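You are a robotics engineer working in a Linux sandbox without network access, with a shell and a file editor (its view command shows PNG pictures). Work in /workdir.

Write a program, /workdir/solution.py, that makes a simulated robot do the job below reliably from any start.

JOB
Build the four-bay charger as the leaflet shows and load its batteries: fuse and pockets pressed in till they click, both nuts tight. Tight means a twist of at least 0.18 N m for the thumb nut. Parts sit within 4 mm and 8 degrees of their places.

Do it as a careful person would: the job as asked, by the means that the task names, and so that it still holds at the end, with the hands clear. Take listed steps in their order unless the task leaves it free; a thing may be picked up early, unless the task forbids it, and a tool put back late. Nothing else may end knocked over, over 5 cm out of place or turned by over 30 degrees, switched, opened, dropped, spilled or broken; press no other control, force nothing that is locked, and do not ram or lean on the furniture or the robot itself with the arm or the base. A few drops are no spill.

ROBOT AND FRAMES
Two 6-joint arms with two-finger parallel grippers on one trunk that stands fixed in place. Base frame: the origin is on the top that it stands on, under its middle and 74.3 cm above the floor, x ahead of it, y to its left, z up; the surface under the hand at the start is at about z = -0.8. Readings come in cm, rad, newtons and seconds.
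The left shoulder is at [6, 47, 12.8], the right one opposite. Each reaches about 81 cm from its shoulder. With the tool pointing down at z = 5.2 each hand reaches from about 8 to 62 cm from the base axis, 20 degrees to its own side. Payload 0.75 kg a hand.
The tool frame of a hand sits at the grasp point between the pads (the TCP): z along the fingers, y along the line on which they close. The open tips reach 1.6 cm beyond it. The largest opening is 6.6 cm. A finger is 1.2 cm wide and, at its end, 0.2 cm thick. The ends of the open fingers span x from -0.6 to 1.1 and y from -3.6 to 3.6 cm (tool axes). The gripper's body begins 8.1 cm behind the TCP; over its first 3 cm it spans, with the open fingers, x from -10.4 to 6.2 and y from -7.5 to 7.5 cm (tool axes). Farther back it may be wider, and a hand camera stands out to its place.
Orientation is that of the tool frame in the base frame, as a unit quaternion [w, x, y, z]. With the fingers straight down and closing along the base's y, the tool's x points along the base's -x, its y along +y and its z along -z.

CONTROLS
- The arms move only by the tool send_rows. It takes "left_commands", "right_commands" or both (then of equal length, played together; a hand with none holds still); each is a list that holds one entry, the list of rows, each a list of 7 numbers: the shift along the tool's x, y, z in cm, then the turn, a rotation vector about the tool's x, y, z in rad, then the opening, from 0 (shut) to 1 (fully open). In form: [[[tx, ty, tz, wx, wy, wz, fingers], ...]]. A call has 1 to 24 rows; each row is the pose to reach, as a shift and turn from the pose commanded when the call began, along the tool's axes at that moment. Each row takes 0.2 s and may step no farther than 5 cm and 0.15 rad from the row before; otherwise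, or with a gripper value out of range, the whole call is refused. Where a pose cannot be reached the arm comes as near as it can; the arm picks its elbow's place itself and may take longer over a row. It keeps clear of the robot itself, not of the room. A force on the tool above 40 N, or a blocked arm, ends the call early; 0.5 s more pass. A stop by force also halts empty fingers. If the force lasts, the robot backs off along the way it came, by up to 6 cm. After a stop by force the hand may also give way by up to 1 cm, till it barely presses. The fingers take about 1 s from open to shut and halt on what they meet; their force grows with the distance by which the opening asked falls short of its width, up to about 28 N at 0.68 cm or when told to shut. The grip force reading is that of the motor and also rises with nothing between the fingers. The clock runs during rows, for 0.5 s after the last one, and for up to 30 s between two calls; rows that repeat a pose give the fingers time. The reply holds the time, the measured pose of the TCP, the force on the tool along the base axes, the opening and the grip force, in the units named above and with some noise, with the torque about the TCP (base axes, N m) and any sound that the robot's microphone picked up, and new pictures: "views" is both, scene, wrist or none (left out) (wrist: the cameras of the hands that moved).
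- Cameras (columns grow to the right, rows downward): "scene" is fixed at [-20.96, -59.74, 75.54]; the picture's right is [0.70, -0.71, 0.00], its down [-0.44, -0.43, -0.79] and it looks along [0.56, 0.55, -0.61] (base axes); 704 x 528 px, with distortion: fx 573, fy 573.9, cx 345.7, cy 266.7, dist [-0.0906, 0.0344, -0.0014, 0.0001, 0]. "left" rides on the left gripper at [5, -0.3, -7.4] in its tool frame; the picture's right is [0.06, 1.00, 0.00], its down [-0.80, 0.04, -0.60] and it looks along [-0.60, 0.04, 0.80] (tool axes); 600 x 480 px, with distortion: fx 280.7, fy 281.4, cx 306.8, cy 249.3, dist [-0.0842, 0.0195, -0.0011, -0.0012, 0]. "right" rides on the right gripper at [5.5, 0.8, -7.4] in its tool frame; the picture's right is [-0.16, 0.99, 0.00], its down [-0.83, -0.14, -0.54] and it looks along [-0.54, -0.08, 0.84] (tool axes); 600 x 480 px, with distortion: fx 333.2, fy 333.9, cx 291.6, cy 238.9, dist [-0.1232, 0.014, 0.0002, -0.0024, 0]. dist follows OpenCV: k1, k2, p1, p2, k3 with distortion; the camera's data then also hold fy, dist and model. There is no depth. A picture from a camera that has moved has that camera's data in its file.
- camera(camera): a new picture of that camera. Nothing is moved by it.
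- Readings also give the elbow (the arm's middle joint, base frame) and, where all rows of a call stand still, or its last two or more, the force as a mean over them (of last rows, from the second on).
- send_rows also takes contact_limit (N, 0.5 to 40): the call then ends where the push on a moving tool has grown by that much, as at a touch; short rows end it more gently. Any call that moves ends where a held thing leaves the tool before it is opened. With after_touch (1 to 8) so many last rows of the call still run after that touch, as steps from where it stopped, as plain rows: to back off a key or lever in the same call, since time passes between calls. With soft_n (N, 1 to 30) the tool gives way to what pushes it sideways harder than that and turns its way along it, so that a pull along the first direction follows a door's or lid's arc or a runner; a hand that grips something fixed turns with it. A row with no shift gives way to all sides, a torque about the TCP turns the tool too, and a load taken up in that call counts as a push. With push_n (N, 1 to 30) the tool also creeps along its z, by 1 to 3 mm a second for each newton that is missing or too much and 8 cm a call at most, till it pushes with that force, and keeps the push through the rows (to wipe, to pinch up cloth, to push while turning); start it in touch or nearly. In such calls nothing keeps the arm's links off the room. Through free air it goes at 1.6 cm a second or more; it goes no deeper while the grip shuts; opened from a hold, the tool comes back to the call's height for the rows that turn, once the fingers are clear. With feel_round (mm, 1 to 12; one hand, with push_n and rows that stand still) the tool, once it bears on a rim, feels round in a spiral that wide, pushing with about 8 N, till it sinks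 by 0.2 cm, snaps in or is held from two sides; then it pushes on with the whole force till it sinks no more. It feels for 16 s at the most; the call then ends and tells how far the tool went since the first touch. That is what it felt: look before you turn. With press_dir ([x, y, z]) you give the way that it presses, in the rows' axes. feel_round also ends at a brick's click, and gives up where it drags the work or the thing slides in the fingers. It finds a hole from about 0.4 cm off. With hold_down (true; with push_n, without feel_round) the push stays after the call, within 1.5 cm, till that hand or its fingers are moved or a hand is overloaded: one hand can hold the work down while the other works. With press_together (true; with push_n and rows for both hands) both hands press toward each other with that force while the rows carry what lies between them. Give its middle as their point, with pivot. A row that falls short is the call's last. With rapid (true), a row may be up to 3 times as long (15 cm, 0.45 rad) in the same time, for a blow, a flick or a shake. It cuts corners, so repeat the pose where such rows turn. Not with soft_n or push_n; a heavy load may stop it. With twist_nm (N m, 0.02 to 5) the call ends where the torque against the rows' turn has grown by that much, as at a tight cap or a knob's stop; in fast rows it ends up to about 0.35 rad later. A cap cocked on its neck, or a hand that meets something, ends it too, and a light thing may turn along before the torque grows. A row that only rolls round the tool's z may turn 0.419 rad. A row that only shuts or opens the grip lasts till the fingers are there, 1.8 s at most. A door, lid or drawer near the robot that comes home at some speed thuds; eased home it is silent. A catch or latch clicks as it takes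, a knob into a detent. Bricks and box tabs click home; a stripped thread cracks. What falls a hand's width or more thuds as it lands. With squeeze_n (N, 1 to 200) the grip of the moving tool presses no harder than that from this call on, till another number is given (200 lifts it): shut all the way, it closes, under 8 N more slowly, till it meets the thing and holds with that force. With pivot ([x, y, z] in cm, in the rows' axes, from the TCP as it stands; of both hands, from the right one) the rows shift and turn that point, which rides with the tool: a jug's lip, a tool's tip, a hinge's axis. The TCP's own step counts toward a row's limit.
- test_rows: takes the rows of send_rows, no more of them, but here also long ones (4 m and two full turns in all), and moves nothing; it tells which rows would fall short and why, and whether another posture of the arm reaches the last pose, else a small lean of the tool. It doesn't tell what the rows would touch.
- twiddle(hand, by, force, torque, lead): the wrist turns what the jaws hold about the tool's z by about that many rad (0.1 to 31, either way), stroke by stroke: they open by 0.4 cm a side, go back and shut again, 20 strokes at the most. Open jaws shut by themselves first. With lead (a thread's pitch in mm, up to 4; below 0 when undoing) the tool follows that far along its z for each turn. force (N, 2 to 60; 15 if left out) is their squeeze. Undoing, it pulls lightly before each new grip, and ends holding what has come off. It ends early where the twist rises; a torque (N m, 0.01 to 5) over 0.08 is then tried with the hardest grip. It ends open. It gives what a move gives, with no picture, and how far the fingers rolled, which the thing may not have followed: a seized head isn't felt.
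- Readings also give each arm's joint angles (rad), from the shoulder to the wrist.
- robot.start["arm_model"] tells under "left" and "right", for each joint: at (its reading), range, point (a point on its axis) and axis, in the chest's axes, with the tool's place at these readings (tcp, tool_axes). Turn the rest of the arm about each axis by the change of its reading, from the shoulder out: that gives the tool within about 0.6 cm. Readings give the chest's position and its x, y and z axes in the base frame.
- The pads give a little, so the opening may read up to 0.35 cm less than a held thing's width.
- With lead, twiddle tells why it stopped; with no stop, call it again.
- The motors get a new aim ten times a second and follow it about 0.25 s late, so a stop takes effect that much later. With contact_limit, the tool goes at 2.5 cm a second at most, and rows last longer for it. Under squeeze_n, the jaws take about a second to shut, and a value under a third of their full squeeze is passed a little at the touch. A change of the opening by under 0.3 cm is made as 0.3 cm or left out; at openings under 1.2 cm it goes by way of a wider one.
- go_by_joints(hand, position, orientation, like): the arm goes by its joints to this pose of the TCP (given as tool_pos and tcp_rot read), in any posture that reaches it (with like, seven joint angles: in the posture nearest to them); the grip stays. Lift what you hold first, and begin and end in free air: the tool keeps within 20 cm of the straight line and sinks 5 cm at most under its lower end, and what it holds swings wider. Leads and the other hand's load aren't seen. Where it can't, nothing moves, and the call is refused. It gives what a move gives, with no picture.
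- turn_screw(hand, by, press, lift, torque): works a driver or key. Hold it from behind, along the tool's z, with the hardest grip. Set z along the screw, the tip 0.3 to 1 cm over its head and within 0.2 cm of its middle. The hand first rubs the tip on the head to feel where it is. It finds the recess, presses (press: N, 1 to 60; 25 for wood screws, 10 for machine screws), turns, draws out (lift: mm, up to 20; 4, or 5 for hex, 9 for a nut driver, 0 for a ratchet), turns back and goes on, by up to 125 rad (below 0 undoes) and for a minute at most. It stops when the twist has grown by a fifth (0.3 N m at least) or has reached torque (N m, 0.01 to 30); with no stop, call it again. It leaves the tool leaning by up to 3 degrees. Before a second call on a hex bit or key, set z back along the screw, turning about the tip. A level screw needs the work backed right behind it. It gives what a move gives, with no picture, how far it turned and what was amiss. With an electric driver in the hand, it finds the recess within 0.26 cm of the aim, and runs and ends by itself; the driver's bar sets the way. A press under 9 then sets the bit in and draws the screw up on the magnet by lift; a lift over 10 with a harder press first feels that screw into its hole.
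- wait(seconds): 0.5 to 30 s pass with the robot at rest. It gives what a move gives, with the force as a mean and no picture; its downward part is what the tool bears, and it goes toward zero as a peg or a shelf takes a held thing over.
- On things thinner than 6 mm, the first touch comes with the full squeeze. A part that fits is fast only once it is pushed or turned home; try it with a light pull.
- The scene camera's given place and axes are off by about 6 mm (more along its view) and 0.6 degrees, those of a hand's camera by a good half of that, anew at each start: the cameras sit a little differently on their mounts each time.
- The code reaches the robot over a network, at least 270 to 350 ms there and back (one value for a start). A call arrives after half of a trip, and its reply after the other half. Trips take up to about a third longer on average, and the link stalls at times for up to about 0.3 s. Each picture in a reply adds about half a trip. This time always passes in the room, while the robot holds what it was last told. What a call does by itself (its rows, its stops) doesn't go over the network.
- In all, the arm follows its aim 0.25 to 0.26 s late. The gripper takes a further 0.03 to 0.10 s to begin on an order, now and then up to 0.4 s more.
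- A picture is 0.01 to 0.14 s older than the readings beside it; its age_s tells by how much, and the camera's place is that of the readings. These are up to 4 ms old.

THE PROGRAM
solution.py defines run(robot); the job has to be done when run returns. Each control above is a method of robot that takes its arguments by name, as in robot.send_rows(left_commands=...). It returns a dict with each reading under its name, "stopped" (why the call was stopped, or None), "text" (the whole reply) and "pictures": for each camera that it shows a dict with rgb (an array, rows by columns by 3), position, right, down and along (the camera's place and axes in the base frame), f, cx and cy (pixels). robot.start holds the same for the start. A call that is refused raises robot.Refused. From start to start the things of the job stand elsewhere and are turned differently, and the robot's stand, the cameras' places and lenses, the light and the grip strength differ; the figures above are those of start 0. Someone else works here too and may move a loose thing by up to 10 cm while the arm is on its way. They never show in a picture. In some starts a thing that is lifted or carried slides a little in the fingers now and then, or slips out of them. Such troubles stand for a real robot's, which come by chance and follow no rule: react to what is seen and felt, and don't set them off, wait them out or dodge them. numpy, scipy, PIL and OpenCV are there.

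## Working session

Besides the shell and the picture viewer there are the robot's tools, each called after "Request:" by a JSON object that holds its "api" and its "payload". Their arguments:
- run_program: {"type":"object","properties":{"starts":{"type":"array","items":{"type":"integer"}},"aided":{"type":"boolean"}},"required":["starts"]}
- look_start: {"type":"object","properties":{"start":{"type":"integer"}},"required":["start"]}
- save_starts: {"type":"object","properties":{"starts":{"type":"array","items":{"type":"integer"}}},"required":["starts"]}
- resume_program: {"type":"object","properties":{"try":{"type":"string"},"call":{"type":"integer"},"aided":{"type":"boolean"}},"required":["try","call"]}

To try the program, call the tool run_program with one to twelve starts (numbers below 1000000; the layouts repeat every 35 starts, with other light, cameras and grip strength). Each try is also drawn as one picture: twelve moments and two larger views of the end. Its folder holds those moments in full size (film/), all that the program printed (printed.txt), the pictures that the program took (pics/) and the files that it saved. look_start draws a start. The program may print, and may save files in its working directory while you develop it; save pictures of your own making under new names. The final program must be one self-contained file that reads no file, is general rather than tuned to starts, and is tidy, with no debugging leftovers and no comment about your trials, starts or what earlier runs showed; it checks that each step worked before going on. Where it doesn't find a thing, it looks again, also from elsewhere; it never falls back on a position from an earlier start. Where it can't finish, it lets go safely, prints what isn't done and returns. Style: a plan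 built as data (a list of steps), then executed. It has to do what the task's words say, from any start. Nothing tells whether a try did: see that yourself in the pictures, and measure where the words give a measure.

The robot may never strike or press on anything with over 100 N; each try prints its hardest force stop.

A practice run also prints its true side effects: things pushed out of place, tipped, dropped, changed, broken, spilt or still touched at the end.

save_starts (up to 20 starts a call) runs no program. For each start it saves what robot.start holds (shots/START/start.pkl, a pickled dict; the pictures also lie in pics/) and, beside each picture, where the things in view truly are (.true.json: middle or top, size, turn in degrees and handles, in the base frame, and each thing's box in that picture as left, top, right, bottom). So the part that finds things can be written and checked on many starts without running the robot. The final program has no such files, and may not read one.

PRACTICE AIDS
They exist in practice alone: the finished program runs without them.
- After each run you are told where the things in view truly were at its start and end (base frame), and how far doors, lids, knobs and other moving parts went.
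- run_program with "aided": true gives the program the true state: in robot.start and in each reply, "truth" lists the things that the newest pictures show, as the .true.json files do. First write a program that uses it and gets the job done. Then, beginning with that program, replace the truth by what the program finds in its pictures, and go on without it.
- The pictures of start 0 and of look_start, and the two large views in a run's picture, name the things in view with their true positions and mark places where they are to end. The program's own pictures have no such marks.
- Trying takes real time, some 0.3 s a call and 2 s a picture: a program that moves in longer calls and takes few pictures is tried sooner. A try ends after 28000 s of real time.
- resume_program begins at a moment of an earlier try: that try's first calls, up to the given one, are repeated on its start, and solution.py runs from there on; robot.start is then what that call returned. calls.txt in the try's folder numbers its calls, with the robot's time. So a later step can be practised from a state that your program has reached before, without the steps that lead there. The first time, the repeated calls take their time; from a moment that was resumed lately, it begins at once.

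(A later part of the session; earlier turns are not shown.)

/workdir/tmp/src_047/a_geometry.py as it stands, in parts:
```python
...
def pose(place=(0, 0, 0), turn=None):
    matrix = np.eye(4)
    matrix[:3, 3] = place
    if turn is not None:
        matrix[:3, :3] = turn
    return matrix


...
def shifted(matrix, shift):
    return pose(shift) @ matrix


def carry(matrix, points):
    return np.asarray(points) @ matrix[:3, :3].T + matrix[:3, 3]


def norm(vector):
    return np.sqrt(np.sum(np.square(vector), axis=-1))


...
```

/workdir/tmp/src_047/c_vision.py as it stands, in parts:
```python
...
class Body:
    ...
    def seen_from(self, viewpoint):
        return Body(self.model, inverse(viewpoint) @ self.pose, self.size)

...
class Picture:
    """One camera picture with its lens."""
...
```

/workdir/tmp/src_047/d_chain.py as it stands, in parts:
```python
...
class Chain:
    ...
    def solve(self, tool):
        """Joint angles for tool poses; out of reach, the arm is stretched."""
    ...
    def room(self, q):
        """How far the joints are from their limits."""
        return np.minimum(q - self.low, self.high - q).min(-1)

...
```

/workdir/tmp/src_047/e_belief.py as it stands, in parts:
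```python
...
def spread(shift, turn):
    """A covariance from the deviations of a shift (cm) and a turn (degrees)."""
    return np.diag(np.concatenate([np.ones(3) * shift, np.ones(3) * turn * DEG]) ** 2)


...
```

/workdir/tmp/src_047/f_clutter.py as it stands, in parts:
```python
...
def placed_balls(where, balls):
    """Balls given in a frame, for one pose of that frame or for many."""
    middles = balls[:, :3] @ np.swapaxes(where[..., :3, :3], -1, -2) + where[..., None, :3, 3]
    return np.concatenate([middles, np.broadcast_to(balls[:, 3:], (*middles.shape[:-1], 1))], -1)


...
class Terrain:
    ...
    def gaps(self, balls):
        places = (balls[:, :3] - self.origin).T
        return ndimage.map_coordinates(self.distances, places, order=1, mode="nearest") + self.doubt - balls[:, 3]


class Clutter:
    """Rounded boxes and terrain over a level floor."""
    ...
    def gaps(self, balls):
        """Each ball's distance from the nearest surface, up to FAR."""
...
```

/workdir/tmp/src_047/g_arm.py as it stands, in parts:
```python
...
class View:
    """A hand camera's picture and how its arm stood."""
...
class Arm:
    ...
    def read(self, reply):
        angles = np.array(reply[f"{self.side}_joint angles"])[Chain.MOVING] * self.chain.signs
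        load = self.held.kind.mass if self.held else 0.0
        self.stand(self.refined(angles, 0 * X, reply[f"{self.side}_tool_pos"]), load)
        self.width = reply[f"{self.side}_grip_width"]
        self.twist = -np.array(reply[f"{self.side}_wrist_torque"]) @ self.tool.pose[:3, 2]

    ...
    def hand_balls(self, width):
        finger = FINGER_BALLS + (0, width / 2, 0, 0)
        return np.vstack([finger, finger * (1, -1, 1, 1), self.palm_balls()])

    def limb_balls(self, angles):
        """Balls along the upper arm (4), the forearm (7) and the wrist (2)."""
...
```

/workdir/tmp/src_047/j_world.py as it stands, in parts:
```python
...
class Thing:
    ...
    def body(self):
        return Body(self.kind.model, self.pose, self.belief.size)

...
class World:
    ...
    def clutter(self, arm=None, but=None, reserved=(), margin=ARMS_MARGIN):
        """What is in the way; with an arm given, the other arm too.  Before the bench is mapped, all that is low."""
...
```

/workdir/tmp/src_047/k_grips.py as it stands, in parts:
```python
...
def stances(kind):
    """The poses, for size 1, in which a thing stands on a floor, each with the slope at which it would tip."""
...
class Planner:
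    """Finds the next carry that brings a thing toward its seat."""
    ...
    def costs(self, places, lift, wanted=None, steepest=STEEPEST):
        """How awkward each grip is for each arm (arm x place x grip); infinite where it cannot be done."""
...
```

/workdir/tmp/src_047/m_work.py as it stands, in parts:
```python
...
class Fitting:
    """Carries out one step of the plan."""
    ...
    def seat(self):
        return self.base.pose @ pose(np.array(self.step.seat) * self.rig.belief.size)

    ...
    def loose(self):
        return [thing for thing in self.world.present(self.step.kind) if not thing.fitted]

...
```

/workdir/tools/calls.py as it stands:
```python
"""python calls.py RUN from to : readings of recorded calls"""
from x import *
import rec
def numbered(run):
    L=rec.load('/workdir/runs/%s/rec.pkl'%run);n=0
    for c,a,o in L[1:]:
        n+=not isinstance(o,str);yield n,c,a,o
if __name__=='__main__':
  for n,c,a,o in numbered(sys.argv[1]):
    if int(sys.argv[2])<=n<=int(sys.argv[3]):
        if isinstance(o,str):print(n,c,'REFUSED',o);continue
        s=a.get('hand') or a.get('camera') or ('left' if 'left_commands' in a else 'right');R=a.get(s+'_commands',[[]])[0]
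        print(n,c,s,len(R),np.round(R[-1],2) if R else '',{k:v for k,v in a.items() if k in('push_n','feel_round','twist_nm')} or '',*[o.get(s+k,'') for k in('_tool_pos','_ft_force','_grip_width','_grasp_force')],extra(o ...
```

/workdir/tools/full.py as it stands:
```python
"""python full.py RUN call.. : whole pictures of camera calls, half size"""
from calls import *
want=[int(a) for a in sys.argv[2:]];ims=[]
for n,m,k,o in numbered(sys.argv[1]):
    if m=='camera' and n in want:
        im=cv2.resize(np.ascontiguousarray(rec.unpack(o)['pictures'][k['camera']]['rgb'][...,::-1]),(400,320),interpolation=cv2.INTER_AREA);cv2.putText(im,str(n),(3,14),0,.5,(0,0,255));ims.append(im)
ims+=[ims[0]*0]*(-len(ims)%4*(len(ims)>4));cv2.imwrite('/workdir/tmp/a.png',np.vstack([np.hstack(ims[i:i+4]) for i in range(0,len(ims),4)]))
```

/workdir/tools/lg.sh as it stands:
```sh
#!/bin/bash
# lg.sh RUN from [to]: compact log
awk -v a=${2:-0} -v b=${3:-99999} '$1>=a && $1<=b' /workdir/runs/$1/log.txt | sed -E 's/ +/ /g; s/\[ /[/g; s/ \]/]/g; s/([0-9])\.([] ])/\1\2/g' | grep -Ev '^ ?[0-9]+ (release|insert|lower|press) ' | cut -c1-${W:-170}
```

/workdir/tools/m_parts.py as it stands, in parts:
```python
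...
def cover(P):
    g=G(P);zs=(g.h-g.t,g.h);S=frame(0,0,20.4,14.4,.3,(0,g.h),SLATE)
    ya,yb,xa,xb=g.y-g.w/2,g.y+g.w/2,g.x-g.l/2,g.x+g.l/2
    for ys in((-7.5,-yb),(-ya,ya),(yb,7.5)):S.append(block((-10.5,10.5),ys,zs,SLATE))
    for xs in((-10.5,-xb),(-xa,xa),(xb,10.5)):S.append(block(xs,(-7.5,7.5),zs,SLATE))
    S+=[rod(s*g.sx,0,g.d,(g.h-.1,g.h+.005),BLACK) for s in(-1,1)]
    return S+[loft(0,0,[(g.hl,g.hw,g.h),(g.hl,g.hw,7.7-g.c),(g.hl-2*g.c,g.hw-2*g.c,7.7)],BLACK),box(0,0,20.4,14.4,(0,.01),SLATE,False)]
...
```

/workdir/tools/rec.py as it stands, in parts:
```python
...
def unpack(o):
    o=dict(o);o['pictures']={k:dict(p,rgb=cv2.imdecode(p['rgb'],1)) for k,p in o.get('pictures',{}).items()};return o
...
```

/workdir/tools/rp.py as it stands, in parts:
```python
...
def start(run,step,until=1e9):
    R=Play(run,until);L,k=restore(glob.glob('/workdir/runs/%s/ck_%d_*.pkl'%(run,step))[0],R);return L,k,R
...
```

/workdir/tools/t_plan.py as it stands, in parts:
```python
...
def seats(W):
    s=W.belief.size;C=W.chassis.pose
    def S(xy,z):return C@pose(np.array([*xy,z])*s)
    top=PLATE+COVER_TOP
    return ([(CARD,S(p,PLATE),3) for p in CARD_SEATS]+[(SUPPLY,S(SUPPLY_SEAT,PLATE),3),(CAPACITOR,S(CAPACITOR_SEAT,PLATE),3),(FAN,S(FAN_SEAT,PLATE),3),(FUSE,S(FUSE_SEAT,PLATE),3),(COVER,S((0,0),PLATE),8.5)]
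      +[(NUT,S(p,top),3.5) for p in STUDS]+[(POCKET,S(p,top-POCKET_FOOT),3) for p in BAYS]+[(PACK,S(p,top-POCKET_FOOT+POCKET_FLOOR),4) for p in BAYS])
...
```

```bash
cd /workdir/tools; cat > /tmp/t.py <<'E'
from rp import *
import copy
run='047_start78'
Ls=[start(run,17),start(run,18)]
for n,m,k,o in Ls[0][2].L:
    if isinstance(o,str) or not 1159<n<1262:continue
    for L,_,R in Ls:
        if m!='camera' and 'left_joint angles' in o:[a.read(o) for a in L.rig.arms]
    if m=='camera':
        out=[]
        for L,_,R in Ls:
            a=L.rig.arms[k['camera']=='right']
            v=View(Picture(rec.unpack(o)['pictures'][k['camera']]),a,a.joints.read,a.width,0)
            g=L.world.cover.body.seen_from(v.pose)
            try:
                r=fit(v.picture,g,np.pad(spread(.3,1),(0,1)),v.fingers);out.append('%.2f n%d'%(r.match,r.points))
            except Exception as e:out.append('-')
        print(n,k['camera'],out)
E
OMP_NUM_THREADS=1 python3 - < /tmp/t.py | grep -v "n0', '0.00 n0"
```

```text
1160 right ['0.65 n429', '0.04 n508']
1165 right ['0.92 n56', '0.00 n0']
1180 right ['0.57 n456', '0.11 n473']
1182 right ['0.49 n419', '0.12 n430']
1184 right ['0.67 n192', '0.14 n275']
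1187 right ['0.63 n325', '0.21 n198']
1189 right ['0.54 n341', '0.19 n420']
1192 right ['0.60 n373', '0.16 n507']
1194 right ['0.54 n447', '0.12 n417']
1201 left ['0.59 n458', '0.14 n378']
1203 left ['0.69 n462', '0.07 n410']
1205 left ['0.83 n274', '0.15 n222']
1207 left ['0.61 n506', '0.17 n321']
1217 left ['0.80 n198', '0.20 n94']
1219 left ['0.91 n29', '0.00 n0']
1231 right ['0.69 n56', '0.00 n0']
1234 right ['0.76 n274', '0.06 n121']
1237 right ['0.84 n42', '0.00 n0']
1239 right ['0.74 n421', '0.07 n134']
1241 right ['0.68 n374', '0.11 n399']
1243 right ['0.54 n306', '0.08 n233']
1245 right ['0.75 n207', '0.22 n247']
1248 right ['0.60 n438', '0.10 n419']
1250 right ['0.50 n398', '0.22 n369']
1252 right ['0.65 n261', '0.15 n182']
1256 right ['0.76 n66', '0.00 n40']
1258 right ['0.56 n508', '0.29 n440']
```

```bash
cd /workdir/tools; python3 calls.py 047_start78 1258 1272; python3 full.py 047_start78 1248 1250 1252 1258 1260 1266 1269 1271
```

```text
1258 camera right 0       
1259 send_rows right 12 [ -3.53 -21.44  16.82  -0.36  -0.32   0.39   0.51]  [47.2, -37.55, 11.34] [-6.0, -0.5, -0.6] 3.36 0.0 
1260 camera right 0       
1261 send_rows right 3 [ 0.02  0.27  2.72 -0.02 -0.01  0.    0.51]  [47.28, -37.07, 9.16] [1.7, -0.1, 2.7] 3.36 0.1 
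1262 send_rows right 7 [-0.14  0.01  3.   -0.   -0.   -0.    0.51]  [47.04, -36.07, 6.27] [1.1, -0.4, 1.7] 3.36 0.1 
1263 send_rows right 1 [-0.05 -0.26 -0.73  0.02  0.   -0.    0.51]  [47.03, -36.06, 6.25] [0.5, 0.9, -0.4] 3.36 0.1 
1264 send_rows right 2 [0. 0. 0. 0. 0. 0. 0.]  [47.03, -36.06, 6.25] [-0.9, -0.5, -0.3] 1.37 32.4 
1265 send_rows right 7 [-0.88 -0.16 -3.62  0.02  0.01 -0.    0.  ]  [47.04, -36.13, 8.96] [0.1, -0.1, -5.9] 1.37 32.1 
1266 camera right 0       
1267 send_rows right 10 [-11.18  -2.23 -17.53   0.44  -0.09  -0.02   0.  ]  [48.78, -29.1, 28.24] [1.1, 0.1, -4.0] 1.37 31.9 
1268 send_rows right 20 [-27.6   33.64   7.54  -0.24   0.19   0.59   0.  ]  [21.98, -1.16, 17.14] [8.4, -6.1, -1.9] 1.58 32.3 
1269 camera right 0       
1270 send_rows left 18 [ 17.08 -35.65  10.42   0.66   1.24  -0.97   1.  ]  [16.02, 12.83, 13.07] [1.0, -1.3, 2.5] 6.59 0.1 
1271 camera left 0       
1272 send_rows left 18 [  0.89   2.17 -40.81  -0.66  -1.24   0.97   1.  ]  [33.15, 44.87, 30.7] [0.6, 0.5, -3.7] 6.59 0.0 
```

View /workdir/tmp/a.png

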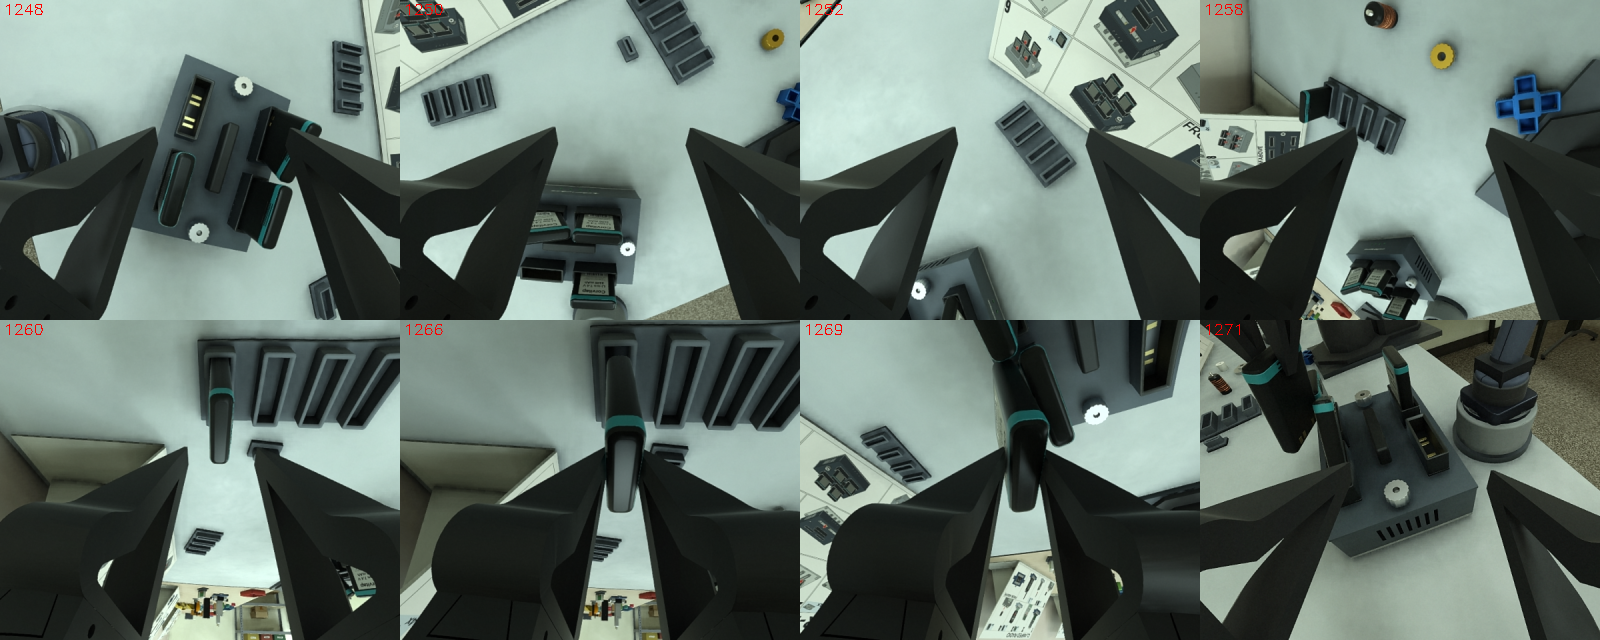

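```bash
cd /workdir; cd tools; grep -E "DROP|STEP|CARRY|!!|search|DRAG|LAY" ../runs/047_start47/log.txt | sed -E 's/ +/ /g; s/\[ /[/g; s/ \]/]/g; s/([0-9])\.([] ])/\1\2/g' | cut -c1-130 | awk '$1>170' | head -120
```

```text
 173 STEP 1
 173 CARRY card left final from [34 15] tilt 0 0 w0.79 cost 3.1
 215 STEP 2
 215 CARRY card left final from [35 12] tilt 0 0 w0.79 cost 3.1
 245 STEP 3
 245 CARRY card left via [34 1] from [32 8] tilt 13 0 w3.95 cost 36.9
 257 DROP card [36 -0 6]
 260 !! The card: it slipped in the fingers.
 261 LAY_DOWN
 280 search 0.71 [36 -0 0] [1 -0 0] T[1 -5 1] t89 | 0.71 [36 -0 0] [1 -0 0] T[1 -5 1] t89
 280 CARRY card left via [34 1] from [34 1] tilt 9 8 w4.54 cost 31.8
 300 CARRY card left via [33 1] from [34 1] tilt 0 0 w4.54 cost 31.6
 322 CARRY card right via [33 -3] from [33 0] tilt 7 8 w4.54 cost 31.7
 342 CARRY card right via [35 -3] from [34 -2] tilt 0 0 w4.54 cost 31.9
 363 CARRY card right via [34 -1] from [35 -3] tilt 0 0 w4.54 cost 31.7
 383 CARRY card right via [33 -0] from [34 -1] tilt 0 0 w4.54 cost 31.6
 392 !! The card: it slipped in the fingers.
 393 LAY_DOWN
 427 search 0.74 [35 -1 0] [1 0 0] T[1 -4 1] t89 | 0.74 [35 -1 0] [-1 -0 0] T[1 -4 1] t89
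 427 CARRY card left via [34 0] from [33 -1] tilt 9 8 w4.54 cost 31.9
 446 CARRY card left via [34 0] from [34 -0] tilt 8 8 w4.54 cost 31.8
 468 CARRY card left via [34 0] from [34 0] tilt 0 0 w4.54 cost 31.9
 493 CARRY card left via [33 -0] from [34 0] tilt 0 0 w4.54 cost 31.6
 499 !! The card: it is not where it was.
 531 search 0.72 [36 1 0] [1 0 0] T[1 -5 0] t89 | 0.72 [36 1 0] [1 0 0] T[1 -5 0] t89
 531 CARRY card right via [33 -1] from [34 0] tilt 16 15 w4.54 cost 31.8
 550 CARRY card right via [34 -0] from [33 -1] tilt 15 15 w4.54 cost 31.9
 571 CARRY card right via [34 0] from [34 -0] tilt 15 15 w4.54 cost 32.0
 594 CARRY card left via [33 1] from [34 0] tilt 15 15 w4.54 cost 31.8
 614 CARRY card right via [34 -0] from [33 1] tilt 15 15 w4.54 cost 31.9
 635 CARRY card right via [34 -3] from [34 -0] tilt 15 15 w4.54 cost 32.1
 656 CARRY card right via [33 0] from [34 -3] tilt 15 15 w4.54 cost 31.7
 678 CARRY card right via [33 -1] from [33 0] tilt 15 15 w4.54 cost 31.8
 698 CARRY card right via [33 -2] from [33 -1] tilt 15 15 w4.54 cost 31.8
 718 CARRY card right via [34 1] from [33 -2] tilt 15 15 w4.54 cost 32.0
 739 STEP 4
 741 CARRY power supply left final from [12 33] tilt 8 8 w3.95 cost 5.5
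 753 DROP power supply [26 7 12]
 756 !! The power supply: it slipped in the fingers.
 757 LAY_DOWN
 788 search 0.81 [26 7 3] [0.1 0 1] T[1 -4 2] t3 | 0.80 [26 7 3] [0.1 0 1] T[1 -3 1] t3
 788 CARRY power supply left final from [26 7] tilt 3 0 w3.95 cost 3.1
 816 STEP 5
 817 CARRY capacitor right final from [9 -9] tilt 8 8 w1.97 cost 3.3
 829 DROP capacitor [24 2 15]
 832 !! The capacitor: it slipped in the fingers.
 833 LAY_DOWN
 849 search 0.87 [9 4 1] [-0.9 -0.5 0] T[0 -2 0] t90 | 0.87 [9 4 1] [-0.9 -0.5 0] T[0 -2 0] t90
 849 CARRY capacitor right via [21 -16] from [9 6] tilt 30 0 w3.46 cost 14.5
 868 CARRY capacitor right final from [21 -16] tilt 45 45 w1.97 cost 6.2
 870 !! The capacitor: it is upside down.
 871 CARRY capacitor right final from [24 -14] tilt 46 45 w1.97 cost 6.3
 901 STEP 6
 901 CARRY fan right final from [19 -8] tilt 1 0 w3.95 cost 3.4
 937 STEP 7
 937 CARRY fuse right via [25 -7] from [29 -6] tilt 1 0 w2.86 cost 28.3
 937 CARRY fuse right via [10 -11] from [29 -6] tilt 1 0 w2.86 cost 13.6
 959 CARRY fuse left final from [10 -11] tilt 37 51 w2.86 cost 10.9
1001 CARRY fuse right final from [30 -13] tilt 1 0 w0.83 cost 3.3
1045 STEP 8
1045 CARRY cover left final from [37 43] tilt 0 0 w1.21 cost 3.2
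1081 STEP 9
1082 CARRY nut right via [18 -9] from [35 -16] tilt 1 0 w2.30 cost 6.9
1095 DROP nut [36 -16 5]
1098 !! The nut: it slipped in the fingers.
1099 LAY_DOWN
1115 search 0.79 [33 -14 1] [0 -0 1] T[-21 26 -1] t0 | 0.78 [33 -14 1] [0 -0 1] T[-21 26 -1] t0
1116 CARRY nut right via [15 -9] from [16 -35] tilt 15 15 w2.30 cost 11.0
1135 CARRY nut left final from [15 -9] tilt 0 0 w2.30 cost 3.9
1268 STEP 10
1268 CARRY nut right via [26 -7] from [33 -14] tilt 6 7 w2.30 cost 32.5
1291 CARRY nut right via [26 -8] from [26 -7] tilt 8 7 w2.30 cost 32.4
1309 CARRY nut right via [22 -8] from [26 -8] tilt 7 7 w2.30 cost 32.5
1327 CARRY nut right via [24 -8] from [22 -8] tilt 7 7 w2.30 cost 32.3
1344 CARRY nut right via [24 -9] from [24 -7] tilt 0 0 w2.30 cost 32.6
1361 CARRY nut right via [24 -7] from [24 -9] tilt 8 8 w2.30 cost 32.2
1378 CARRY nut right via [24 -8] from [24 -7] tilt 8 7 w2.30 cost 32.4
1395 CARRY nut right via [27 -7] from [24 -8] tilt 7 7 w2.30 cost 32.3
1412 CARRY nut right via [26 -8] from [27 -7] tilt 7 7 w2.30 cost 32.3
1429 CARRY nut right via [25 -8] from [26 -8] tilt 8 7 w2.30 cost 32.3
1446 CARRY nut right via [28 -7] from [25 -8] tilt 8 8 w2.30 cost 32.3
1463 CARRY nut right via [29 -7] from [28 -7] tilt 8 8 w2.30 cost 32.4
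1480 CARRY nut right via [27 -8] from [29 -7] tilt 0 0 w2.30 cost 32.3
1497 CARRY nut right via [27 -7] from [27 -8] tilt 8 8 w2.30 cost 32.3
1514 CARRY nut right via [24 -8] from [27 -7] tilt 8 7 w2.30 cost 32.3
1531 CARRY nut right via [22 -8] from [24 -8] tilt 8 7 w2.30 cost 32.4
1549 CARRY nut right via [26 -8] from [22 -8] tilt 0 0 w2.30 cost 32.4
1566 CARRY nut right via [22 -8] from [27 -8] tilt 0 0 w2.30 cost 32.4
1583 CARRY nut right via [24 -8] from [22 -8] tilt 0 0 w2.30 cost 32.3
1600 CARRY nut right via [26 -8] from [24 -8] tilt 8 8 w2.30 cost 32.3
1617 CARRY nut right via [24 -8] from [27 -8] tilt 0 0 w2.30 cost 32.3
1634 CARRY nut right via [25 -8] from [24 -8] tilt 0 0 w2.30 cost 32.2
1651 CARRY nut right via [26 -8] from [25 -8] tilt 0 0 w2.30 cost 32.3
1668 CARRY nut right via [25 -7] from [26 -8] tilt 0 0 w2.30 cost 32.2
1685 STEP 11
1685 CARRY pocket left via [22 46] from [18 22] tilt 45 45 w3.38 cost 11.8
1705 CARRY pocket left final from [22 46] tilt 53 37 w2.24 cost 6.0
1742 CARRY pocket left final from [26 11] tilt 1 0 w2.24 cost 3.1
1758 STEP 12
1758 CARRY pocket left via [27 40] from [-4 28] tilt 44 45 w3.38 cost 12.6
1778 CARRY pocket left final from [27 40] tilt 60 30 w2.24 cost 6.4
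1818 STEP 13
1818 CARRY pocket left via [9 26] from [0 14] tilt 44 45 w3.38 cost 12.3
1839 CARRY pocket left final from [9 27] tilt 53 37 w2.24 cost 6.3
1872 CARRY pocket left final from [27 3] tilt 1 0 w2.24 cost 3.4
1889 STEP 14
1889 CARRY pocket left via [22 39] from [28 34] tilt 30 60 w3.38 cost 13.3
1907 CARRY pocket left final from [22 40] tilt 60 30 w2.24 cost 7.0
1936 CARRY pocket left final from [18 2] tilt 0 0 w2.24 cost 3.3
1953 STEP 15
1953 CARRY pack right final from [21 -26] tilt 22 23 w1.44 cost 4.5
1984 STEP 16
1984 CARRY pack right final from [26 -26] tilt 15 15 w1.44 cost 3.9
1994 !! The pack: it slipped in the fingers.
1995 LAY_DOWN
2012 search 0.67 [26 -26 4] [-0 -0 1] T[-2 -3 1] t0 | 0.67 [26 -26 4] [-0 -0 1] T[-2 -3 1] t0
2012 CARRY pack right final from [26 -26] tilt 15 15 w1.44 cost 4.2
2042 STEP 17
2042 CARRY pack right final from [30 -26] tilt 8 8 w1.44 cost 3.4
2075 STEP 18
```

```bash
cd /workdir/tools; cat > /tmp/t.py <<'E'
from rp import *
L,k,R=start('047_start47',10);F=Fitting(L,PLAN[k]);W=L.world
t=F.loose[0];print(t.pose[:3,3],F.seat[:3,3],t.pose[:3,2])
P=Planner(W,t);seats=F.seat@t.kind.twins
c=P.costs(seats,F.rim+F.step.approach,steepest=F.steepest);print(np.isfinite(c).sum((1,2)),c.min((1,2)),np.isfinite(P.taking).sum(1))
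tools=(seats[:,None]@P.grips.poses).reshape(-1,4,4);tools=tools[tools[:,2,2]<-.998]
for a in L.rig.arms:
    q=a.chain.solve(np.array([tools,shifted(tools,5.1*Z)]));room=a.chain.room(q-a.joints.offset.value).min(0);print(a.side,len(tools),room.max(),norm(a.chain.shoulder-F.seat[:3,3]))
    for k in np.argsort(-room)[:40:8]:
        b=np.vstack([placed_balls(tools[k],a.hand_balls(3.2)),a.limb_balls(q[0,k])]);g=W.terrain.gaps(b);g2=Clutter([P.clutter.boxes]).gaps(b)
        print('   room %.2f terrain %.2f(%d) boxes %.2f(%d)'%(room[k],g.min(),g.argmin(),g2.min(),g2.argmin()),q[0,k].round(2))
E
OMP_NUM_THREADS=1 python3 - < /tmp/t.py; W=150 ./lg.sh 047_start47 0 246 | grep -v settle | uniq -f1 | head -70
```

```text
[ 33.33 -13.64   1.72] [22.93 -1.79  6.09] [ 0.02  0.04 -1.  ]
[288 264] [1.48 1.41] [ 0 53]
left 288 0.5704885247794834 52.058727204139686
   room 0.57 terrain 13.46(64) boxes 0.82(29) [-1.24  0.61  1.14  0.    1.39  1.27]
   room 0.57 terrain 14.24(64) boxes 0.82(27) [-1.24  0.61  1.14  0.    1.39  2.32]
   room 0.57 terrain 13.46(64) boxes 0.82(29) [-1.24  0.61  1.14  0.    1.39  1.27]
   room 0.57 terrain 14.24(64) boxes 0.82(27) [-1.24  0.61  1.14  0.    1.39  2.32]
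   room 0.57 terrain 12.76(58) boxes 0.82(29) [-1.24  0.61  1.14  0.    1.39  0.22]
right 288 0.6917346259659162 48.745246831705224
   room 0.69 terrain 8.54(65) boxes 0.82(2) [ 1.21  0.49  1.35 -0.    1.3   2.15]
   room 0.69 terrain 8.54(65) boxes 0.82(27) [ 1.21  0.49  1.35 -0.    1.3  -2.04]
   room 0.69 terrain 8.54(65) boxes 0.82(27) [ 1.21  0.49  1.35 -0.    1.3  -1.51]
   room 0.69 terrain 8.54(65) boxes 0.82(2) [ 1.21  0.49  1.35 -0.    1.3   1.1 ]
   room 0.69 terrain 8.54(65) boxes 0.82(2) [ 1.21  0.49  1.35 -0.    1.3   2.15]
 99 size 0.986 missing []
 99 STEP 0
 99 CARRY card left final from [35 9] tilt 1 0 w0.79 cost 3.8
 101 sight l card ok 0.63 n277 s1.1 [-0.3 -1.5 -0.2 0.2 0.4 0.1] T[2 -5 0] t0
 101 sight l card ok 0.54 n299 s1.2 [0.4 -0.9 -0.6 -0.2 -0.1 -0.6] T[2 -4 0] t0
 105 grasp [0.2 -0 0.6 -0 -0.1 0] w0.69
 107 sight l card ok 0.64 n383 s0.8 [0.6 -0.3 0.2 -0.2 -0.4 -0.2] T[1 -5 0] t1
 108 DROP card [33 9 7]
 111 !! The card: it slipped in the fingers.
 112 LAY_DOWN
 128 sight l chassis ok 0.73 n618 s1.6 [-0.2 1.2 -0 -0 0 0] T[2 -3 -8] t0
 128 sight l chassis ok 0.76 n567 s1.3 [0.5 -0 0 0 -0 -0] T[2 -4 -7] t0
 128 sight l chassis ok 0.77 n588 s2.1 [0.1 -0.4 0 -0 0 0.1] T[2 -4 -8] t0
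 128 sight l chassis ok 0.78 n524 s2.4 [0.2 -0.2 0 0 -0 -0] T[2 -4 -8] t0
 128 sight l chassis ok 0.72 n498 s1.0 [0.1 -0 0 -0 0 0] T[2 -4 -8] t0
 128 sight l chassis ok 0.78 n504 s1.5 [-0 -0 -0 -0 0 0] T[2 -4 -8] t0
 128 sight l chassis ok 0.72 n529 s1.3 [-0 -0.1 0 0 -0 -0] T[2 -4 -8] t0
 128 work seen in 7 T[2 -4 -8] t0
 145 search 0.59 [31 10 1] [1 0.2 0] T[1 -5 1] t90 | 0.59 [31 10 1] [1 0.2 0] T[1 -5 0] t90
 145 CARRY card left final from [33 19] tilt 1 0 w0.79 cost 2.9
 147 sight l card ok 0.60 n258 s1.0 [1.3 -1.7 -0 0.3 -0.1 -0.1] T[1 -5 -1] t0
 151 grasp [-0.4 0 0.1 -0 -0.1 0] w0.66
 153 sight l card ok 0.63 n416 s1.0 [0 0.4 1.6 0.2 0.3 -0.5] T[1 -6 0] t0
 157 sight l chassis ok 0.70 n688 s1.0 [0 -0 0 0 -0 -0] T[2 -4 -8] t0
 157 sight l card ok 0.66 n375 s0.3 [0 0.2 0.4 0.2 -0.1 0] T[1 -4 0] t1
 161 sight r chassis ok 0.74 n630 s1.7 [-0.1 -0.2 0 0 -0 -0] T[1 -4 -8] t0
 161 sight r card ok 0.68 n192 s1.6 [-0 -0 1.2 -0.6 0 -0.2] T[1 -4 1] t1
 164 sight l chassis ok 0.68 n626 s1.5 [0 0 -0 -0 0 0] T[1 -4 -8] t0
 164 sight r chassis ok 0.74 n620 s1.5 [-0 -0 -0 0 -0 -0] T[1 -4 -8] t0
 164 sight r card ok 0.70 n181 s1.4 [0.1 0.3 -0.2 0.1 -0.2 -0.2] T[2 -4 2] t2
 164 sight l card ok 0.65 n416 s1.4 [-0.1 -0 -0.1 0.2 0.3 0.2] T[1 -4 1] t2
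 165 dip 1.38 [-0.5 -0.1 5.4 0.4 0.3 -0.3] F[0 0 3] w0.66
 167 sight l chassis ok 0.66 n564 s0.8 [0.2 0.7 -0 -0 0 0.2] T[2 -4 -8] t0
 167 sight r chassis ok 0.73 n602 s1.9 [-0.2 -0.6 0 0 -0 -0.1] T[1 -4 -8] t0
 167 sight r card ok 0.66 n150 s1.2 [-0 0.1 0.5 -0.2 -0 -0.2] T[2 -3 1] t0
 167 sight l card ok 0.64 n401 s1.4 [-0.1 -0.1 -0.2 0.1 0.3 0.1] T[2 -3 1] t0
 173 sight l chassis ok 0.72 n666 s1.5 [-0 -0 0 0 -0 -0] T[1 -4 -8] t0
 173 sight r chassis ok 0.73 n601 s0.8 [0 -0 0 0 -0 -0] T[1 -4 -8] t0
 173 sight r card ok 0.80 n169 s1.9 [-0.3 -0.4 -0.7 0.5 -0.3 -0.2] T[1 -3 0] t0
 173 sight l card ok 0.70 n206 s1.3 [0.5 0.3 0.5 -0.4 0.2 0.3] T[2 -3 1] t0
 173 check [0.2 0.2 -0.1 0.3 0.3 -0.3] F[0 -1 -4] w2.77
 173 STEP 1
 173 CARRY card left final from [34 15] tilt 0 0 w0.79 cost 3.1
 178 sight l card ok 0.64 n255 s0.3 [0.4 -0.2 0 -0.1 -0.1 -0.4] T[2 -5 0] t0
 182 grasp [1.1 0 -0.4 -0 0.1 -0] w0.69
 184 sight l card ok 0.63 n422 s1.1 [-0.6 0.6 0.5 0.4 1.3 -0.3] T[1 -5 1] t1
 188 sight l chassis ok 0.66 n524 s1.2 [-0 0.1 -0 -0 0 -0] T[1 -4 -8] t0
 188 sight l card ok 0.68 n404 s0.5 [0.1 0.1 0.1 0.2 -0.1 -0.1] T[1 -4 0] t1
 190 sight r chassis ok 0.73 n431 s1.3 [-0.1 0 -0 0 -0 -0] T[1 -4 -7] t0
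 190 sight r card ok 0.65 n213 s1.1 [-0.1 0.9 1.3 -0.4 0 0] T[2 -3 1] t1
 197 sight l chassis ok 0.65 n628 s1.5 [0 0.1 -0 0 -0 -0] T[2 -4 -7] t0
 197 sight r chassis ok 0.72 n422 s1.3 [-0 0 -0 -0 0 0] T[2 -4 -7] t0
 197 sight r card ok 0.66 n219 s0.6 [0 -0.3 0.1 -0.1 -0.1 0.1] T[2 -3 1] t3
 197 sight l card ok 0.65 n413 s1.5 [0.2 -0.1 -0 0.1 -0.2 -0.1] T[2 -3 1] t3
 207 dip 1.52 [-0.5 0.7 6.6 0 0.4 -0] F[-1 0 2] w0.66
 209 sight l chassis ok 0.63 n586 s0.4 [0.2 0 0 -0 0 0] T[2 -4 -7] t0
 209 sight r chassis ok 0.72 n391 s0.7 [-0.2 -0.1 -0 0 -0 -0] T[1 -4 -7] t0
 209 sight r card ok 0.60 n165 s0.5 [0 0.2 -0.1 0.2 -0.1 0.1] T[2 -4 1] t1
 209 sight l card ok 0.67 n391 s1.5 [-0 -0.2 -0 0.1 0.1 -0.2] T[2 -4 1] t1
 215 sight l chassis ok 0.69 n647 s1.0 [0.1 0 0 0 -0 -0] T[2 -4 -7] t0
 215 sight r chassis ok 0.72 n395 s0.6 [-0 -0 -0 -0 0 0] T[1 -4 -7] t0
 215 sight r card ok 0.72 n200 s0.6 [-0.1 -0.3 -0.4 -0 -0 0.1] T[1 -4 1] t0
 215 sight l card ok 0.68 n207 s0.8 [0.3 0 0.1 -0.1 -0.2 0.1] T[2 -4 1] t0
 215 check [-0.1 -0 0.1 0.2 -0.1 0] F[0 -1 -3] w2.38
 215 STEP 2
 215 CARRY card left final from [35 12] tilt 0 0 w0.79 cost 3.1
 219 sight l card ok 0.70 n271 s2.2 [0.8 0.4 0.4 0.1 0 -0.6] T[1 -5 1] t0
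 223 grasp [0.2 -0 0.2 -0 0.1 -0] w0.66
 225 sight l card ok 0.63 n417 s0.6 [-0.2 0.6 0.3 0.5 0.6 -0.3] T[1 -5 1] t0
 228 sight l chassis ok 0.60 n561 s0.8 [0 0 0 0 -0 -0] T[1 -4 -7] t0
```

```bash
cd /workdir; grep -n -E "^(CARD|NUT|FUSE|FAN|CAPACITOR|CARD_RACK|HOLDER|CARD_SEATS|RACK_FLOOR|SLOTS|SUPPLY|PACK|POCKET|PACK_RACK)\b" -A3 src/b_models.py | cut -c1-170 | head -70; grep -n "FINGER_BALLS\|PALM_BALLS" -A4 src/f_clutter.py | head -30
```

```text
6:CARD_SEATS = [(-6.0 + 3.2 * k, -3.5) for k in range(4)]
7-FUSE_SEAT, SUPPLY_SEAT, FAN_SEAT, CAPACITOR_SEAT = (6.8, -3.5), (-2.8, 3.7), (4.0, 3.7), (6.9, 4.0)
8-STUDS = [(-8.8, 0.0), (8.8, 0.0)]
9-POSTS = list(itertools.product((-9.6, 9.6), (-6.6, 6.6)))
--
11:SLOTS = (-1.5, -0.5, 0.5, 1.5)
12-NUT_SCALLOPS, NUT_RIMS = 16, (0.31, 1.6)
13-
14-
--
116:CARD = Kind("card", card_solids(), [(0, 0, 0.7, 4.6, 0, 1.2), (0, 0, 0.4, 4.6, 0, 4), (0, 0, 0.8, 2.2, 0, 3.8)])
117:SUPPLY = Kind("power supply", supply_solids(), mass=0.1)
118:FAN = Kind("fan", fan_solids())
119:CAPACITOR = Kind("capacitor", capacitor_solids(), twins=12)
120:FUSE = Kind("fuse", fuse_solids(), [(0, 0, 0.4, 2.2, 0, 1.2), (0, 0, 0.9, 2.9, 1.2, 3.4)])
121:NUT = Kind("nut", nut_solids(DULL), twins=12, look=nut_solids(BLACK))
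122:POCKET = Kind("pocket", pocket_solids())
123:PACK = Kind("pack", pack_solids(), twins=1, mass=0.08)
124:CARD_RACK = Kind("card rack", rack_solids(13.6, 6.32, 3.6, (0.7, 4.6), 0.45, 1.6),
125-                 [(0, 0, 13.6, 6.32, 0, RACK_FLOOR)] + [(3.6 * slot, 0, 1.76, 5.66, 0, 1.6) for slot in SLOTS])
126:PACK_RACK = Kind("pack rack", pack_rack_solids(()), look=pack_rack_solids(SLOTS))
127:HOLDER = Kind("fuse holder", rack_solids(2.4, 3.9, 0, (0.5, 2.3), 0.4, 1.6, slots=1))
128-
129-FULL_OPENING = 6.6
130-FINGER_TIP = 1.65
```

```bash
cd /workdir/tools; cat > /tmp/t.py <<'E'
from rp import *
L,k,R=start('047_start47',4);F=Fitting(L,PLAN[3]);W=L.world
t=F.loose[0];print(t.pose[:3,3],F.seat[:3,3],t.pose[:3,0],W.floor)
W.terrain.doubt=0
P=Planner(W,t);seats=F.seat@t.kind.twins
c=P.costs(seats,F.rim+F.step.approach,steepest=F.steepest).min((0,1));tk=P.taking.min(0)
G=P.grips
import collections
D=collections.defaultdict(list)
for g,w,a,b in zip(G.poses,G.widths,tk,c):
    p=carry(g,PINCH)/W.belief.size
    ax=np.abs(g[:3,1]).argmax();o=[i for i in range(3) if i!=ax]
    if np.isfinite(a) or np.isfinite(b):D[(tuple(p.round(2)+0),'xyz'[ax],int(g[ax,1]))].append('%d%s%s'%(round(math.degrees(math.atan2(g[o[0],2],-g[o[1],2]))),'T'*int(np.isfinite(a)),'S'*int(np.isfinite(b))))
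for k,v in D.items():
    if k[1]=='y':print([float(x) for x in k[0]],k[1:],' '.join(v))
print([(round(s,2),w[2,:3].round(1)) for w,s in stances(CARD)])
E
OMP_NUM_THREADS=1 python3 - < /tmp/t.py
```

```text
[33.95  0.84  0.27] [19.    2.74  0.82] [-0.  0.  1.] -0.12144674380418168
[-0.25, 0.0, 0.6] ('y', 1) 0S -7S -15S -23S 22S 15S 8S
[-0.25, 0.0, 0.6] ('y', -1) 0S -7S -15S -23S 22S 15S 8S
[0.0, 0.0, 0.6] ('y', 1) 0S -7S -15S -23S -90T 22S 15S 8S
[0.0, 0.0, 0.6] ('y', -1) 0S -7S -15S -23S 22S 15S 8S
[0.25, 0.0, 0.6] ('y', 1) 0S -7S -15S -23S -75T -82T -90T -98T -105T -112T 22S 15S 8S
[0.25, 0.0, 0.6] ('y', -1) 0S -7S -15S -23S -105T -112T -120T 22S 15S 8S
[-0.3, 0.0, 2.0] ('y', 1) 0S -7S -15S -23S -30S 30S 22S 15S 8S
[-0.3, 0.0, 2.0] ('y', -1) 0S -7S -15S -23S -30S 30S 22S 15S 8S
[-0.3, 0.0, 3.2] ('y', 1) 0S -7S -15S -23S -30S 30S 22S 15S 8S
[-0.3, 0.0, 3.2] ('y', -1) 0S -7S -15S -23S -30S 30S 22S 15S 8S
[0.3, 0.0, 2.0] ('y', 1) 0S -7S -15S -23S -30S -82T -90T -98T -105T -112T -120T 30S 22S 15S 8S
[0.3, 0.0, 2.0] ('y', -1) 0S -7S -15S -23S -30S -112T -120T -128T 30S 22S 15S 8S
[0.3, 0.0, 3.2] ('y', 1) 0S -7S -15S -23S -30S -90T -98T -105T -112T -120T 30S 22S 15S 8S
[0.3, 0.0, 3.2] ('y', -1) 0S -7S -15S -23S -30S -120T -128T 30S 22S 15S 8S
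[(np.float64(0.18), array([0., 0., 1.])), (np.float64(0.15), array([0., 1., 0.])), (np.float64(0.15), array([ 0., -1.,  0.])), (np.float64(4.5), array([-1.,  0.,  0.])), (np.float64(4.5), array([1., 0., 0.])), (np.float64(0.04), array([ 0.,  0., -1.]))]
```

```bash
cd /workdir; cat > tools/sm.sh <<'E'
#!/bin/bash
# sm.sh RUN from to: carries, drops and troubles only
grep -E "DROP|STEP|CARRY|!!|search|DRAG|INSIST" /workdir/runs/$1/log.txt | sed -E 's/ +/ /g; s/\[ /[/g; s/ \]/]/g; s/([0-9])\.([] ])/\1\2/g' | cut -c1-${W:-130} | awk -v a=${2:-0} -v b=${3:-99999} '$1>=a && $1<=b'
E
chmod +x tools/sm.sh; cd tools; ./sm.sh 047_start51 440 1250
```

```text
 458 STEP 9
 458 CARRY nut left final from [46 7] tilt 1 0 w2.42 cost 4.2
 471 DROP nut [42 4 10]
 474 !! The nut: it slipped in the fingers.
 508 search 0.71 [54 1 -0] [0 0 1] T[1 4 -6] t180 | 0.66 [54 1 -0] [-0 0 1] T[1 3 -6] t180
 508 CARRY nut right via [18 -6] from [30 -29] tilt 0 0 w2.42 cost 6.8
 528 CARRY nut left final from [18 -7] tilt 0 0 w2.42 cost 3.8
 712 STEP 10
 712 CARRY nut right via [26 -14] from [54 1] tilt 44 45 w2.42 cost 35.3
 720 !! The nut: the fingers came down on something.
 721 CARRY nut left via [20 10] from [54 1] tilt 22 23 w2.42 cost 35.0
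 741 CARRY nut left via [20 6] from [20 10] tilt 8 8 w2.42 cost 32.5
 758 CARRY nut left via [19 7] from [20 6] tilt 8 8 w2.42 cost 32.7
 775 CARRY nut left via [19 6] from [19 7] tilt 0 0 w2.42 cost 32.3
 792 CARRY nut left via [19 6] from [19 6] tilt 15 15 w2.42 cost 32.6
 809 CARRY nut left via [18 8] from [19 6] tilt 0 0 w2.42 cost 32.8
 826 CARRY nut left via [20 7] from [17 8] tilt 7 7 w2.42 cost 32.4
 843 CARRY nut left via [19 7] from [20 7] tilt 7 7 w2.42 cost 32.6
 860 CARRY nut left via [19 6] from [19 7] tilt 0 0 w2.42 cost 32.3
 879 CARRY nut left via [17 7] from [19 6] tilt 0 0 w2.42 cost 32.8
 897 CARRY nut left via [18 7] from [17 7] tilt 0 0 w2.42 cost 32.5
 914 CARRY nut left via [19 7] from [18 7] tilt 7 7 w2.42 cost 32.4
 931 CARRY nut left via [18 7] from [19 7] tilt 0 0 w2.42 cost 32.6
 948 CARRY nut left via [18 7] from [18 7] tilt 0 0 w2.42 cost 32.6
 965 CARRY nut left via [20 6] from [18 7] tilt 0 0 w2.42 cost 32.2
 982 CARRY nut left via [19 6] from [20 6] tilt 0 0 w2.42 cost 32.3
 999 CARRY nut left via [18 7] from [19 6] tilt 0 0 w2.42 cost 32.6
1018 CARRY nut left via [20 6] from [18 6] tilt 7 7 w2.42 cost 32.4
1035 CARRY nut left via [18 7] from [20 6] tilt 8 7 w2.42 cost 32.7
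1052 CARRY nut left via [19 7] from [18 7] tilt 0 0 w2.42 cost 32.5
1069 CARRY nut left via [20 7] from [19 7] tilt 0 0 w2.42 cost 32.4
1088 CARRY nut left via [19 7] from [20 7] tilt 7 7 w2.42 cost 32.7
1106 !! The nut: something is in the way where it was to stand.
```

```bash
cd /workdir/tools; cat ed.py; diff -rq ../src ../tmp/src_047; ./sm.sh 047_start54 590 1000 | head -50; W=150 ./lg.sh 047_start46 1135 1200 | uniq -f1 | head -50
```

```text
import glob
def sub(f,a,b,n=1):
    f=f if f.startswith('/') else '/workdir/'+f if '/' in f else glob.glob('/workdir/src/'+f+'*.py')[0]
    s=open(f).read();assert s.count(a)>=1,(f,a);assert n==0 or s.count(a)==1,('multiple',f,a);open(f,'w').write(s.replace(a,b))
 595 STEP 10
 595 CARRY nut right via [10 12] from [45 -15] tilt 7 8 w2.41 cost 7.5
 607 DROP nut [26 1 16]
 610 !! The nut: it slipped in the fingers.
 627 search 0.72 [21 -1 5] [-0.5 -0.9 0] T[-5 1 1] t90 | 0.71 [21 -1 5] [0.8 0.5 0] T[-5 1 1] t90
 627 !! The nut: no grip brings it to its seat.
 628 !! The nut: no grip brings it to its seat.
 644 search 0.76 [21 -2 5] [-0.5 -0.9 -0] T[-6 1 0] t90 | 0.76 [21 -2 5] [-1 0 -0] T[-6 1 0] t90
 644 !! The nut: no grip brings it to its seat.
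 645 !! The nut: no grip brings it to its seat.
 645 DRAG
 688 search 0.72 [21 -2 5] [0.5 0.9 -0] T[-6 0 0] t90 | 0.19 [14 3 0] [-0.9 -0.4 0.3] 
 688 !! The nut: no grip brings it to its seat.
 704 search 0.74 [21 -2 5] [-1 0 -0] T[-5 1 0] t90 | 0.74 [21 -2 5] [-0.5 -0.9 0] T[-5 0 1] t90
 704 !! The nut: no grip brings it to its seat.
 705 !! The nut: no grip brings it to its seat.
 705 !! The nut: no grip brings it to its seat.
 720 search 0.71 [21 -2 5] [-0.5 0.9 0] T[-6 1 1] t90 | 0.53 [22 -2 5] [-0.5 0.9 -0] T[-3 0 1] t90
 720 !! The nut: no grip brings it to its seat.
 721 DRAG
 759 search 0.75 [21 -2 5] [0.5 -0.9 -0] T[-4 0 1] t90 | 0.18 [35 1 1] [-0.6 -0.8 -0.3] 
 759 !! The nut: no grip brings it to its seat.
 760 STEP 11
 762 CARRY pocket right via [9 -21] from [9 -13] tilt 45 45 w3.54 cost 11.7
 782 CARRY pocket right final from [9 -21] tilt 60 30 w2.35 cost 6.0
 810 !! The pocket: it came down on the rim.
 832 CARRY pocket right final from [35 -44] tilt 20 38 w2.32 cost 5.5
 849 !! The pocket: it came down on the rim.
 869 CARRY pocket right final from [35 -44] tilt 19 40 w2.32 cost 7.5
 893 !! The pocket: it came down on the rim.
 914 CARRY pocket right final from [35 -44] tilt 19 38 w2.32 cost 6.9
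 932 !! The pocket: it came down on the rim.
 952 CARRY pocket right final from [35 -44] tilt 19 29 w2.32 cost 4.2
 976 !! The pocket: it came down on the rim.
 997 CARRY pocket right final from [34 -44] tilt 20 21 w2.32 cost 3.8
1135 settle 0 0.079
1138 grasp [0.4 0 0.1 0 0.1 -0] w2.11
1140 sight r pocket ok 0.65 n339 s1.7 [3.7 -0.1 -2.3 0.2 -1.7 -0.3] 
1145 sight r cover ok 0.63 n146 s0.7 [0 0 -0 -0 0 -0] T[-1 0 1] t0
1145 sight r pocket ok 0.66 n330 s1.2 [1.5 -0.1 -0.9 0.1 -2.6 0.1] 
1147 sight l cover ok 0.82 n345 s1.2 [0 -0 0 -0 -0 -0] T[-1 0 0] t0
1147 sight l pocket ok 0.71 n313 s2.6 [-2.4 0.3 1.7 0.4 3.3 -0.3] 
1148 settle 0 0.020
1150 sight r cover ok 0.61 n175 s0.6 [-0 -0 -0 0 0 -0] T[-1 0 0] t0
1150 sight l cover ok 0.76 n242 s1.1 [0 -0 0 -0 -0 -0] T[-1 0 0] t0
1150 sight l pocket ok 0.62 n289 s1.6 [0.6 0.2 -0.4 0.4 -0.1 0] 
1150 sight r pocket ok 0.66 n338 s1.1 [0.2 0.2 -0.2 0.1 -0 0] 
1153 settle 3 0.047
1154 dip 1.45 [-0.5 0.4 6.9 -0.1 0.2 0] F[0 0 2] w2.11
1156 sight r cover ok 0.56 n173 s0.5 [-0 -0 -0 -0 0 0] T[-1 0 0] t0
1156 sight l cover ok 0.75 n226 s1.2 [0 -0 0 -0 -0 -0] T[-1 0 0] t0
1156 sight l pocket ok 0.65 n276 s1.2 [1.5 0.1 -0.1 0.3 -0.6 -0.2] 
1156 sight r pocket ok 0.64 n384 s2.7 [-0.9 0.1 0.2 0.1 -0.2 0.2] 
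1156 !! The pocket: it came down on the rim.
1159 sight r pocket ok 0.66 n373 s0.7 [0.3 0.1 -0.1 0.2 -1.6 0] 
1176 sight l cover ok 0.72 n322 s1.4 [-0 -0 -0 0 0 0] T[-1 0 1] t0
1176 sight l cover ok 0.77 n340 s1.3 [-0 -0 -0 -0 0 0] T[-1 0 1] t0
1176 sight l cover ok 0.73 n272 s1.2 [0 -0 0 -0 -0 -0] T[-1 0 1] t0
1176 sight l cover ok 0.74 n339 s1.2 [0 0 0 -0 -0 0] T[-1 0 1] t0
1176 sight l cover ok 0.61 n289 s1.6 [-0 -0 -0 -0 0 0] T[-1 0 1] t0
1176 sight l cover ok 0.70 n289 s1.3 [0 -0 0 -0 -0 -0] T[-1 0 1] t0
1176 sight l cover ok 0.63 n245 s0.7 [-0 -0 0 -0 0 0] T[-1 0 1] t0
1176 work seen in 7 T[-1 0 1] t0
1176 CARRY pocket right final from [35 -44] tilt 20 41 w2.11 cost 5.3
1180 sight r cover ok 0.60 n146 s1.2 [-0 0 0 0 0 0] T[-1 0 1] t0
1180 sight r pocket ok 0.72 n434 s1.7 [0.7 -0.2 -0.6 -0.1 -0.9 0.5] 
1182 sight l cover ok 0.88 n303 s1.7 [0 -0 -0 -0 -0 -0] T[-1 0 1] t0
1182 sight l pocket ok 0.76 n294 s2.4 [-2.2 0.1 1.4 0 3.3 -0.3] 
1183 settle 0 0.026
1185 sight r cover ok 0.58 n172 s0.6 [-0 0 -0 0 0 -0] T[-1 0 1] t0
1185 sight l cover ok 0.83 n215 s1.2 [0 -0 -0 -0 -0 -0] T[-1 0 1] t0
1185 sight l pocket ok 0.67 n253 s1.5 [0.7 0 -0.4 0.1 -0.6 -0] 
1185 sight r pocket ok 0.64 n391 s1.0 [0.2 0.1 -0.2 0.1 -0.2 -0] 
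1185 settle 0 0.040
1186 dip 1.37 [1.8 0.4 4.1 0.1 -0.9 -0.3] F[-1 0 2] w2.11
1188 sight r cover ok 0.54 n173 s0.8 [-0 0 -0 0 0 0] T[-1 0 1] t0
1188 sight l cover ok 0.84 n202 s1.0 [0 -0 -0 -0 -0 -0] T[-1 0 1] t0
1188 sight l pocket ok 0.66 n155 s0.9 [0.8 0 -0.7 0.1 0.9 -0] 
1188 sight r pocket ok 0.64 n390 s2.4 [-0.7 0 0.6 0 -0.9 0.1] 
1190 push 12 {} [1.3 1 2.6 0.5 -0.6 0.1] F[-2 0 0] w2.11
1195 sight r cover ok 0.38 n283 s1.0 [-0 0 -0 -0 -0 -0] T[-1 0 1] t0
1195 sight l cover ok 0.83 n207 s0.7 [0 -0 0 -0 -0 -0] T[-1 0 1] t0
1195 sight l pocket ok 0.75 n235 s1.6 [-0.8 0.5 -0.9 0.8 -0.7 -0.7] 
1195 sight r pocket ok 0.57 n229 s2.6 [0.1 1.1 -1.1 -0.6 -0.1 -0.3] 
1195 check [0.7 2.6 0.7 0.7 -1.4 -0.9] F[6 6 -2] w4.10
```

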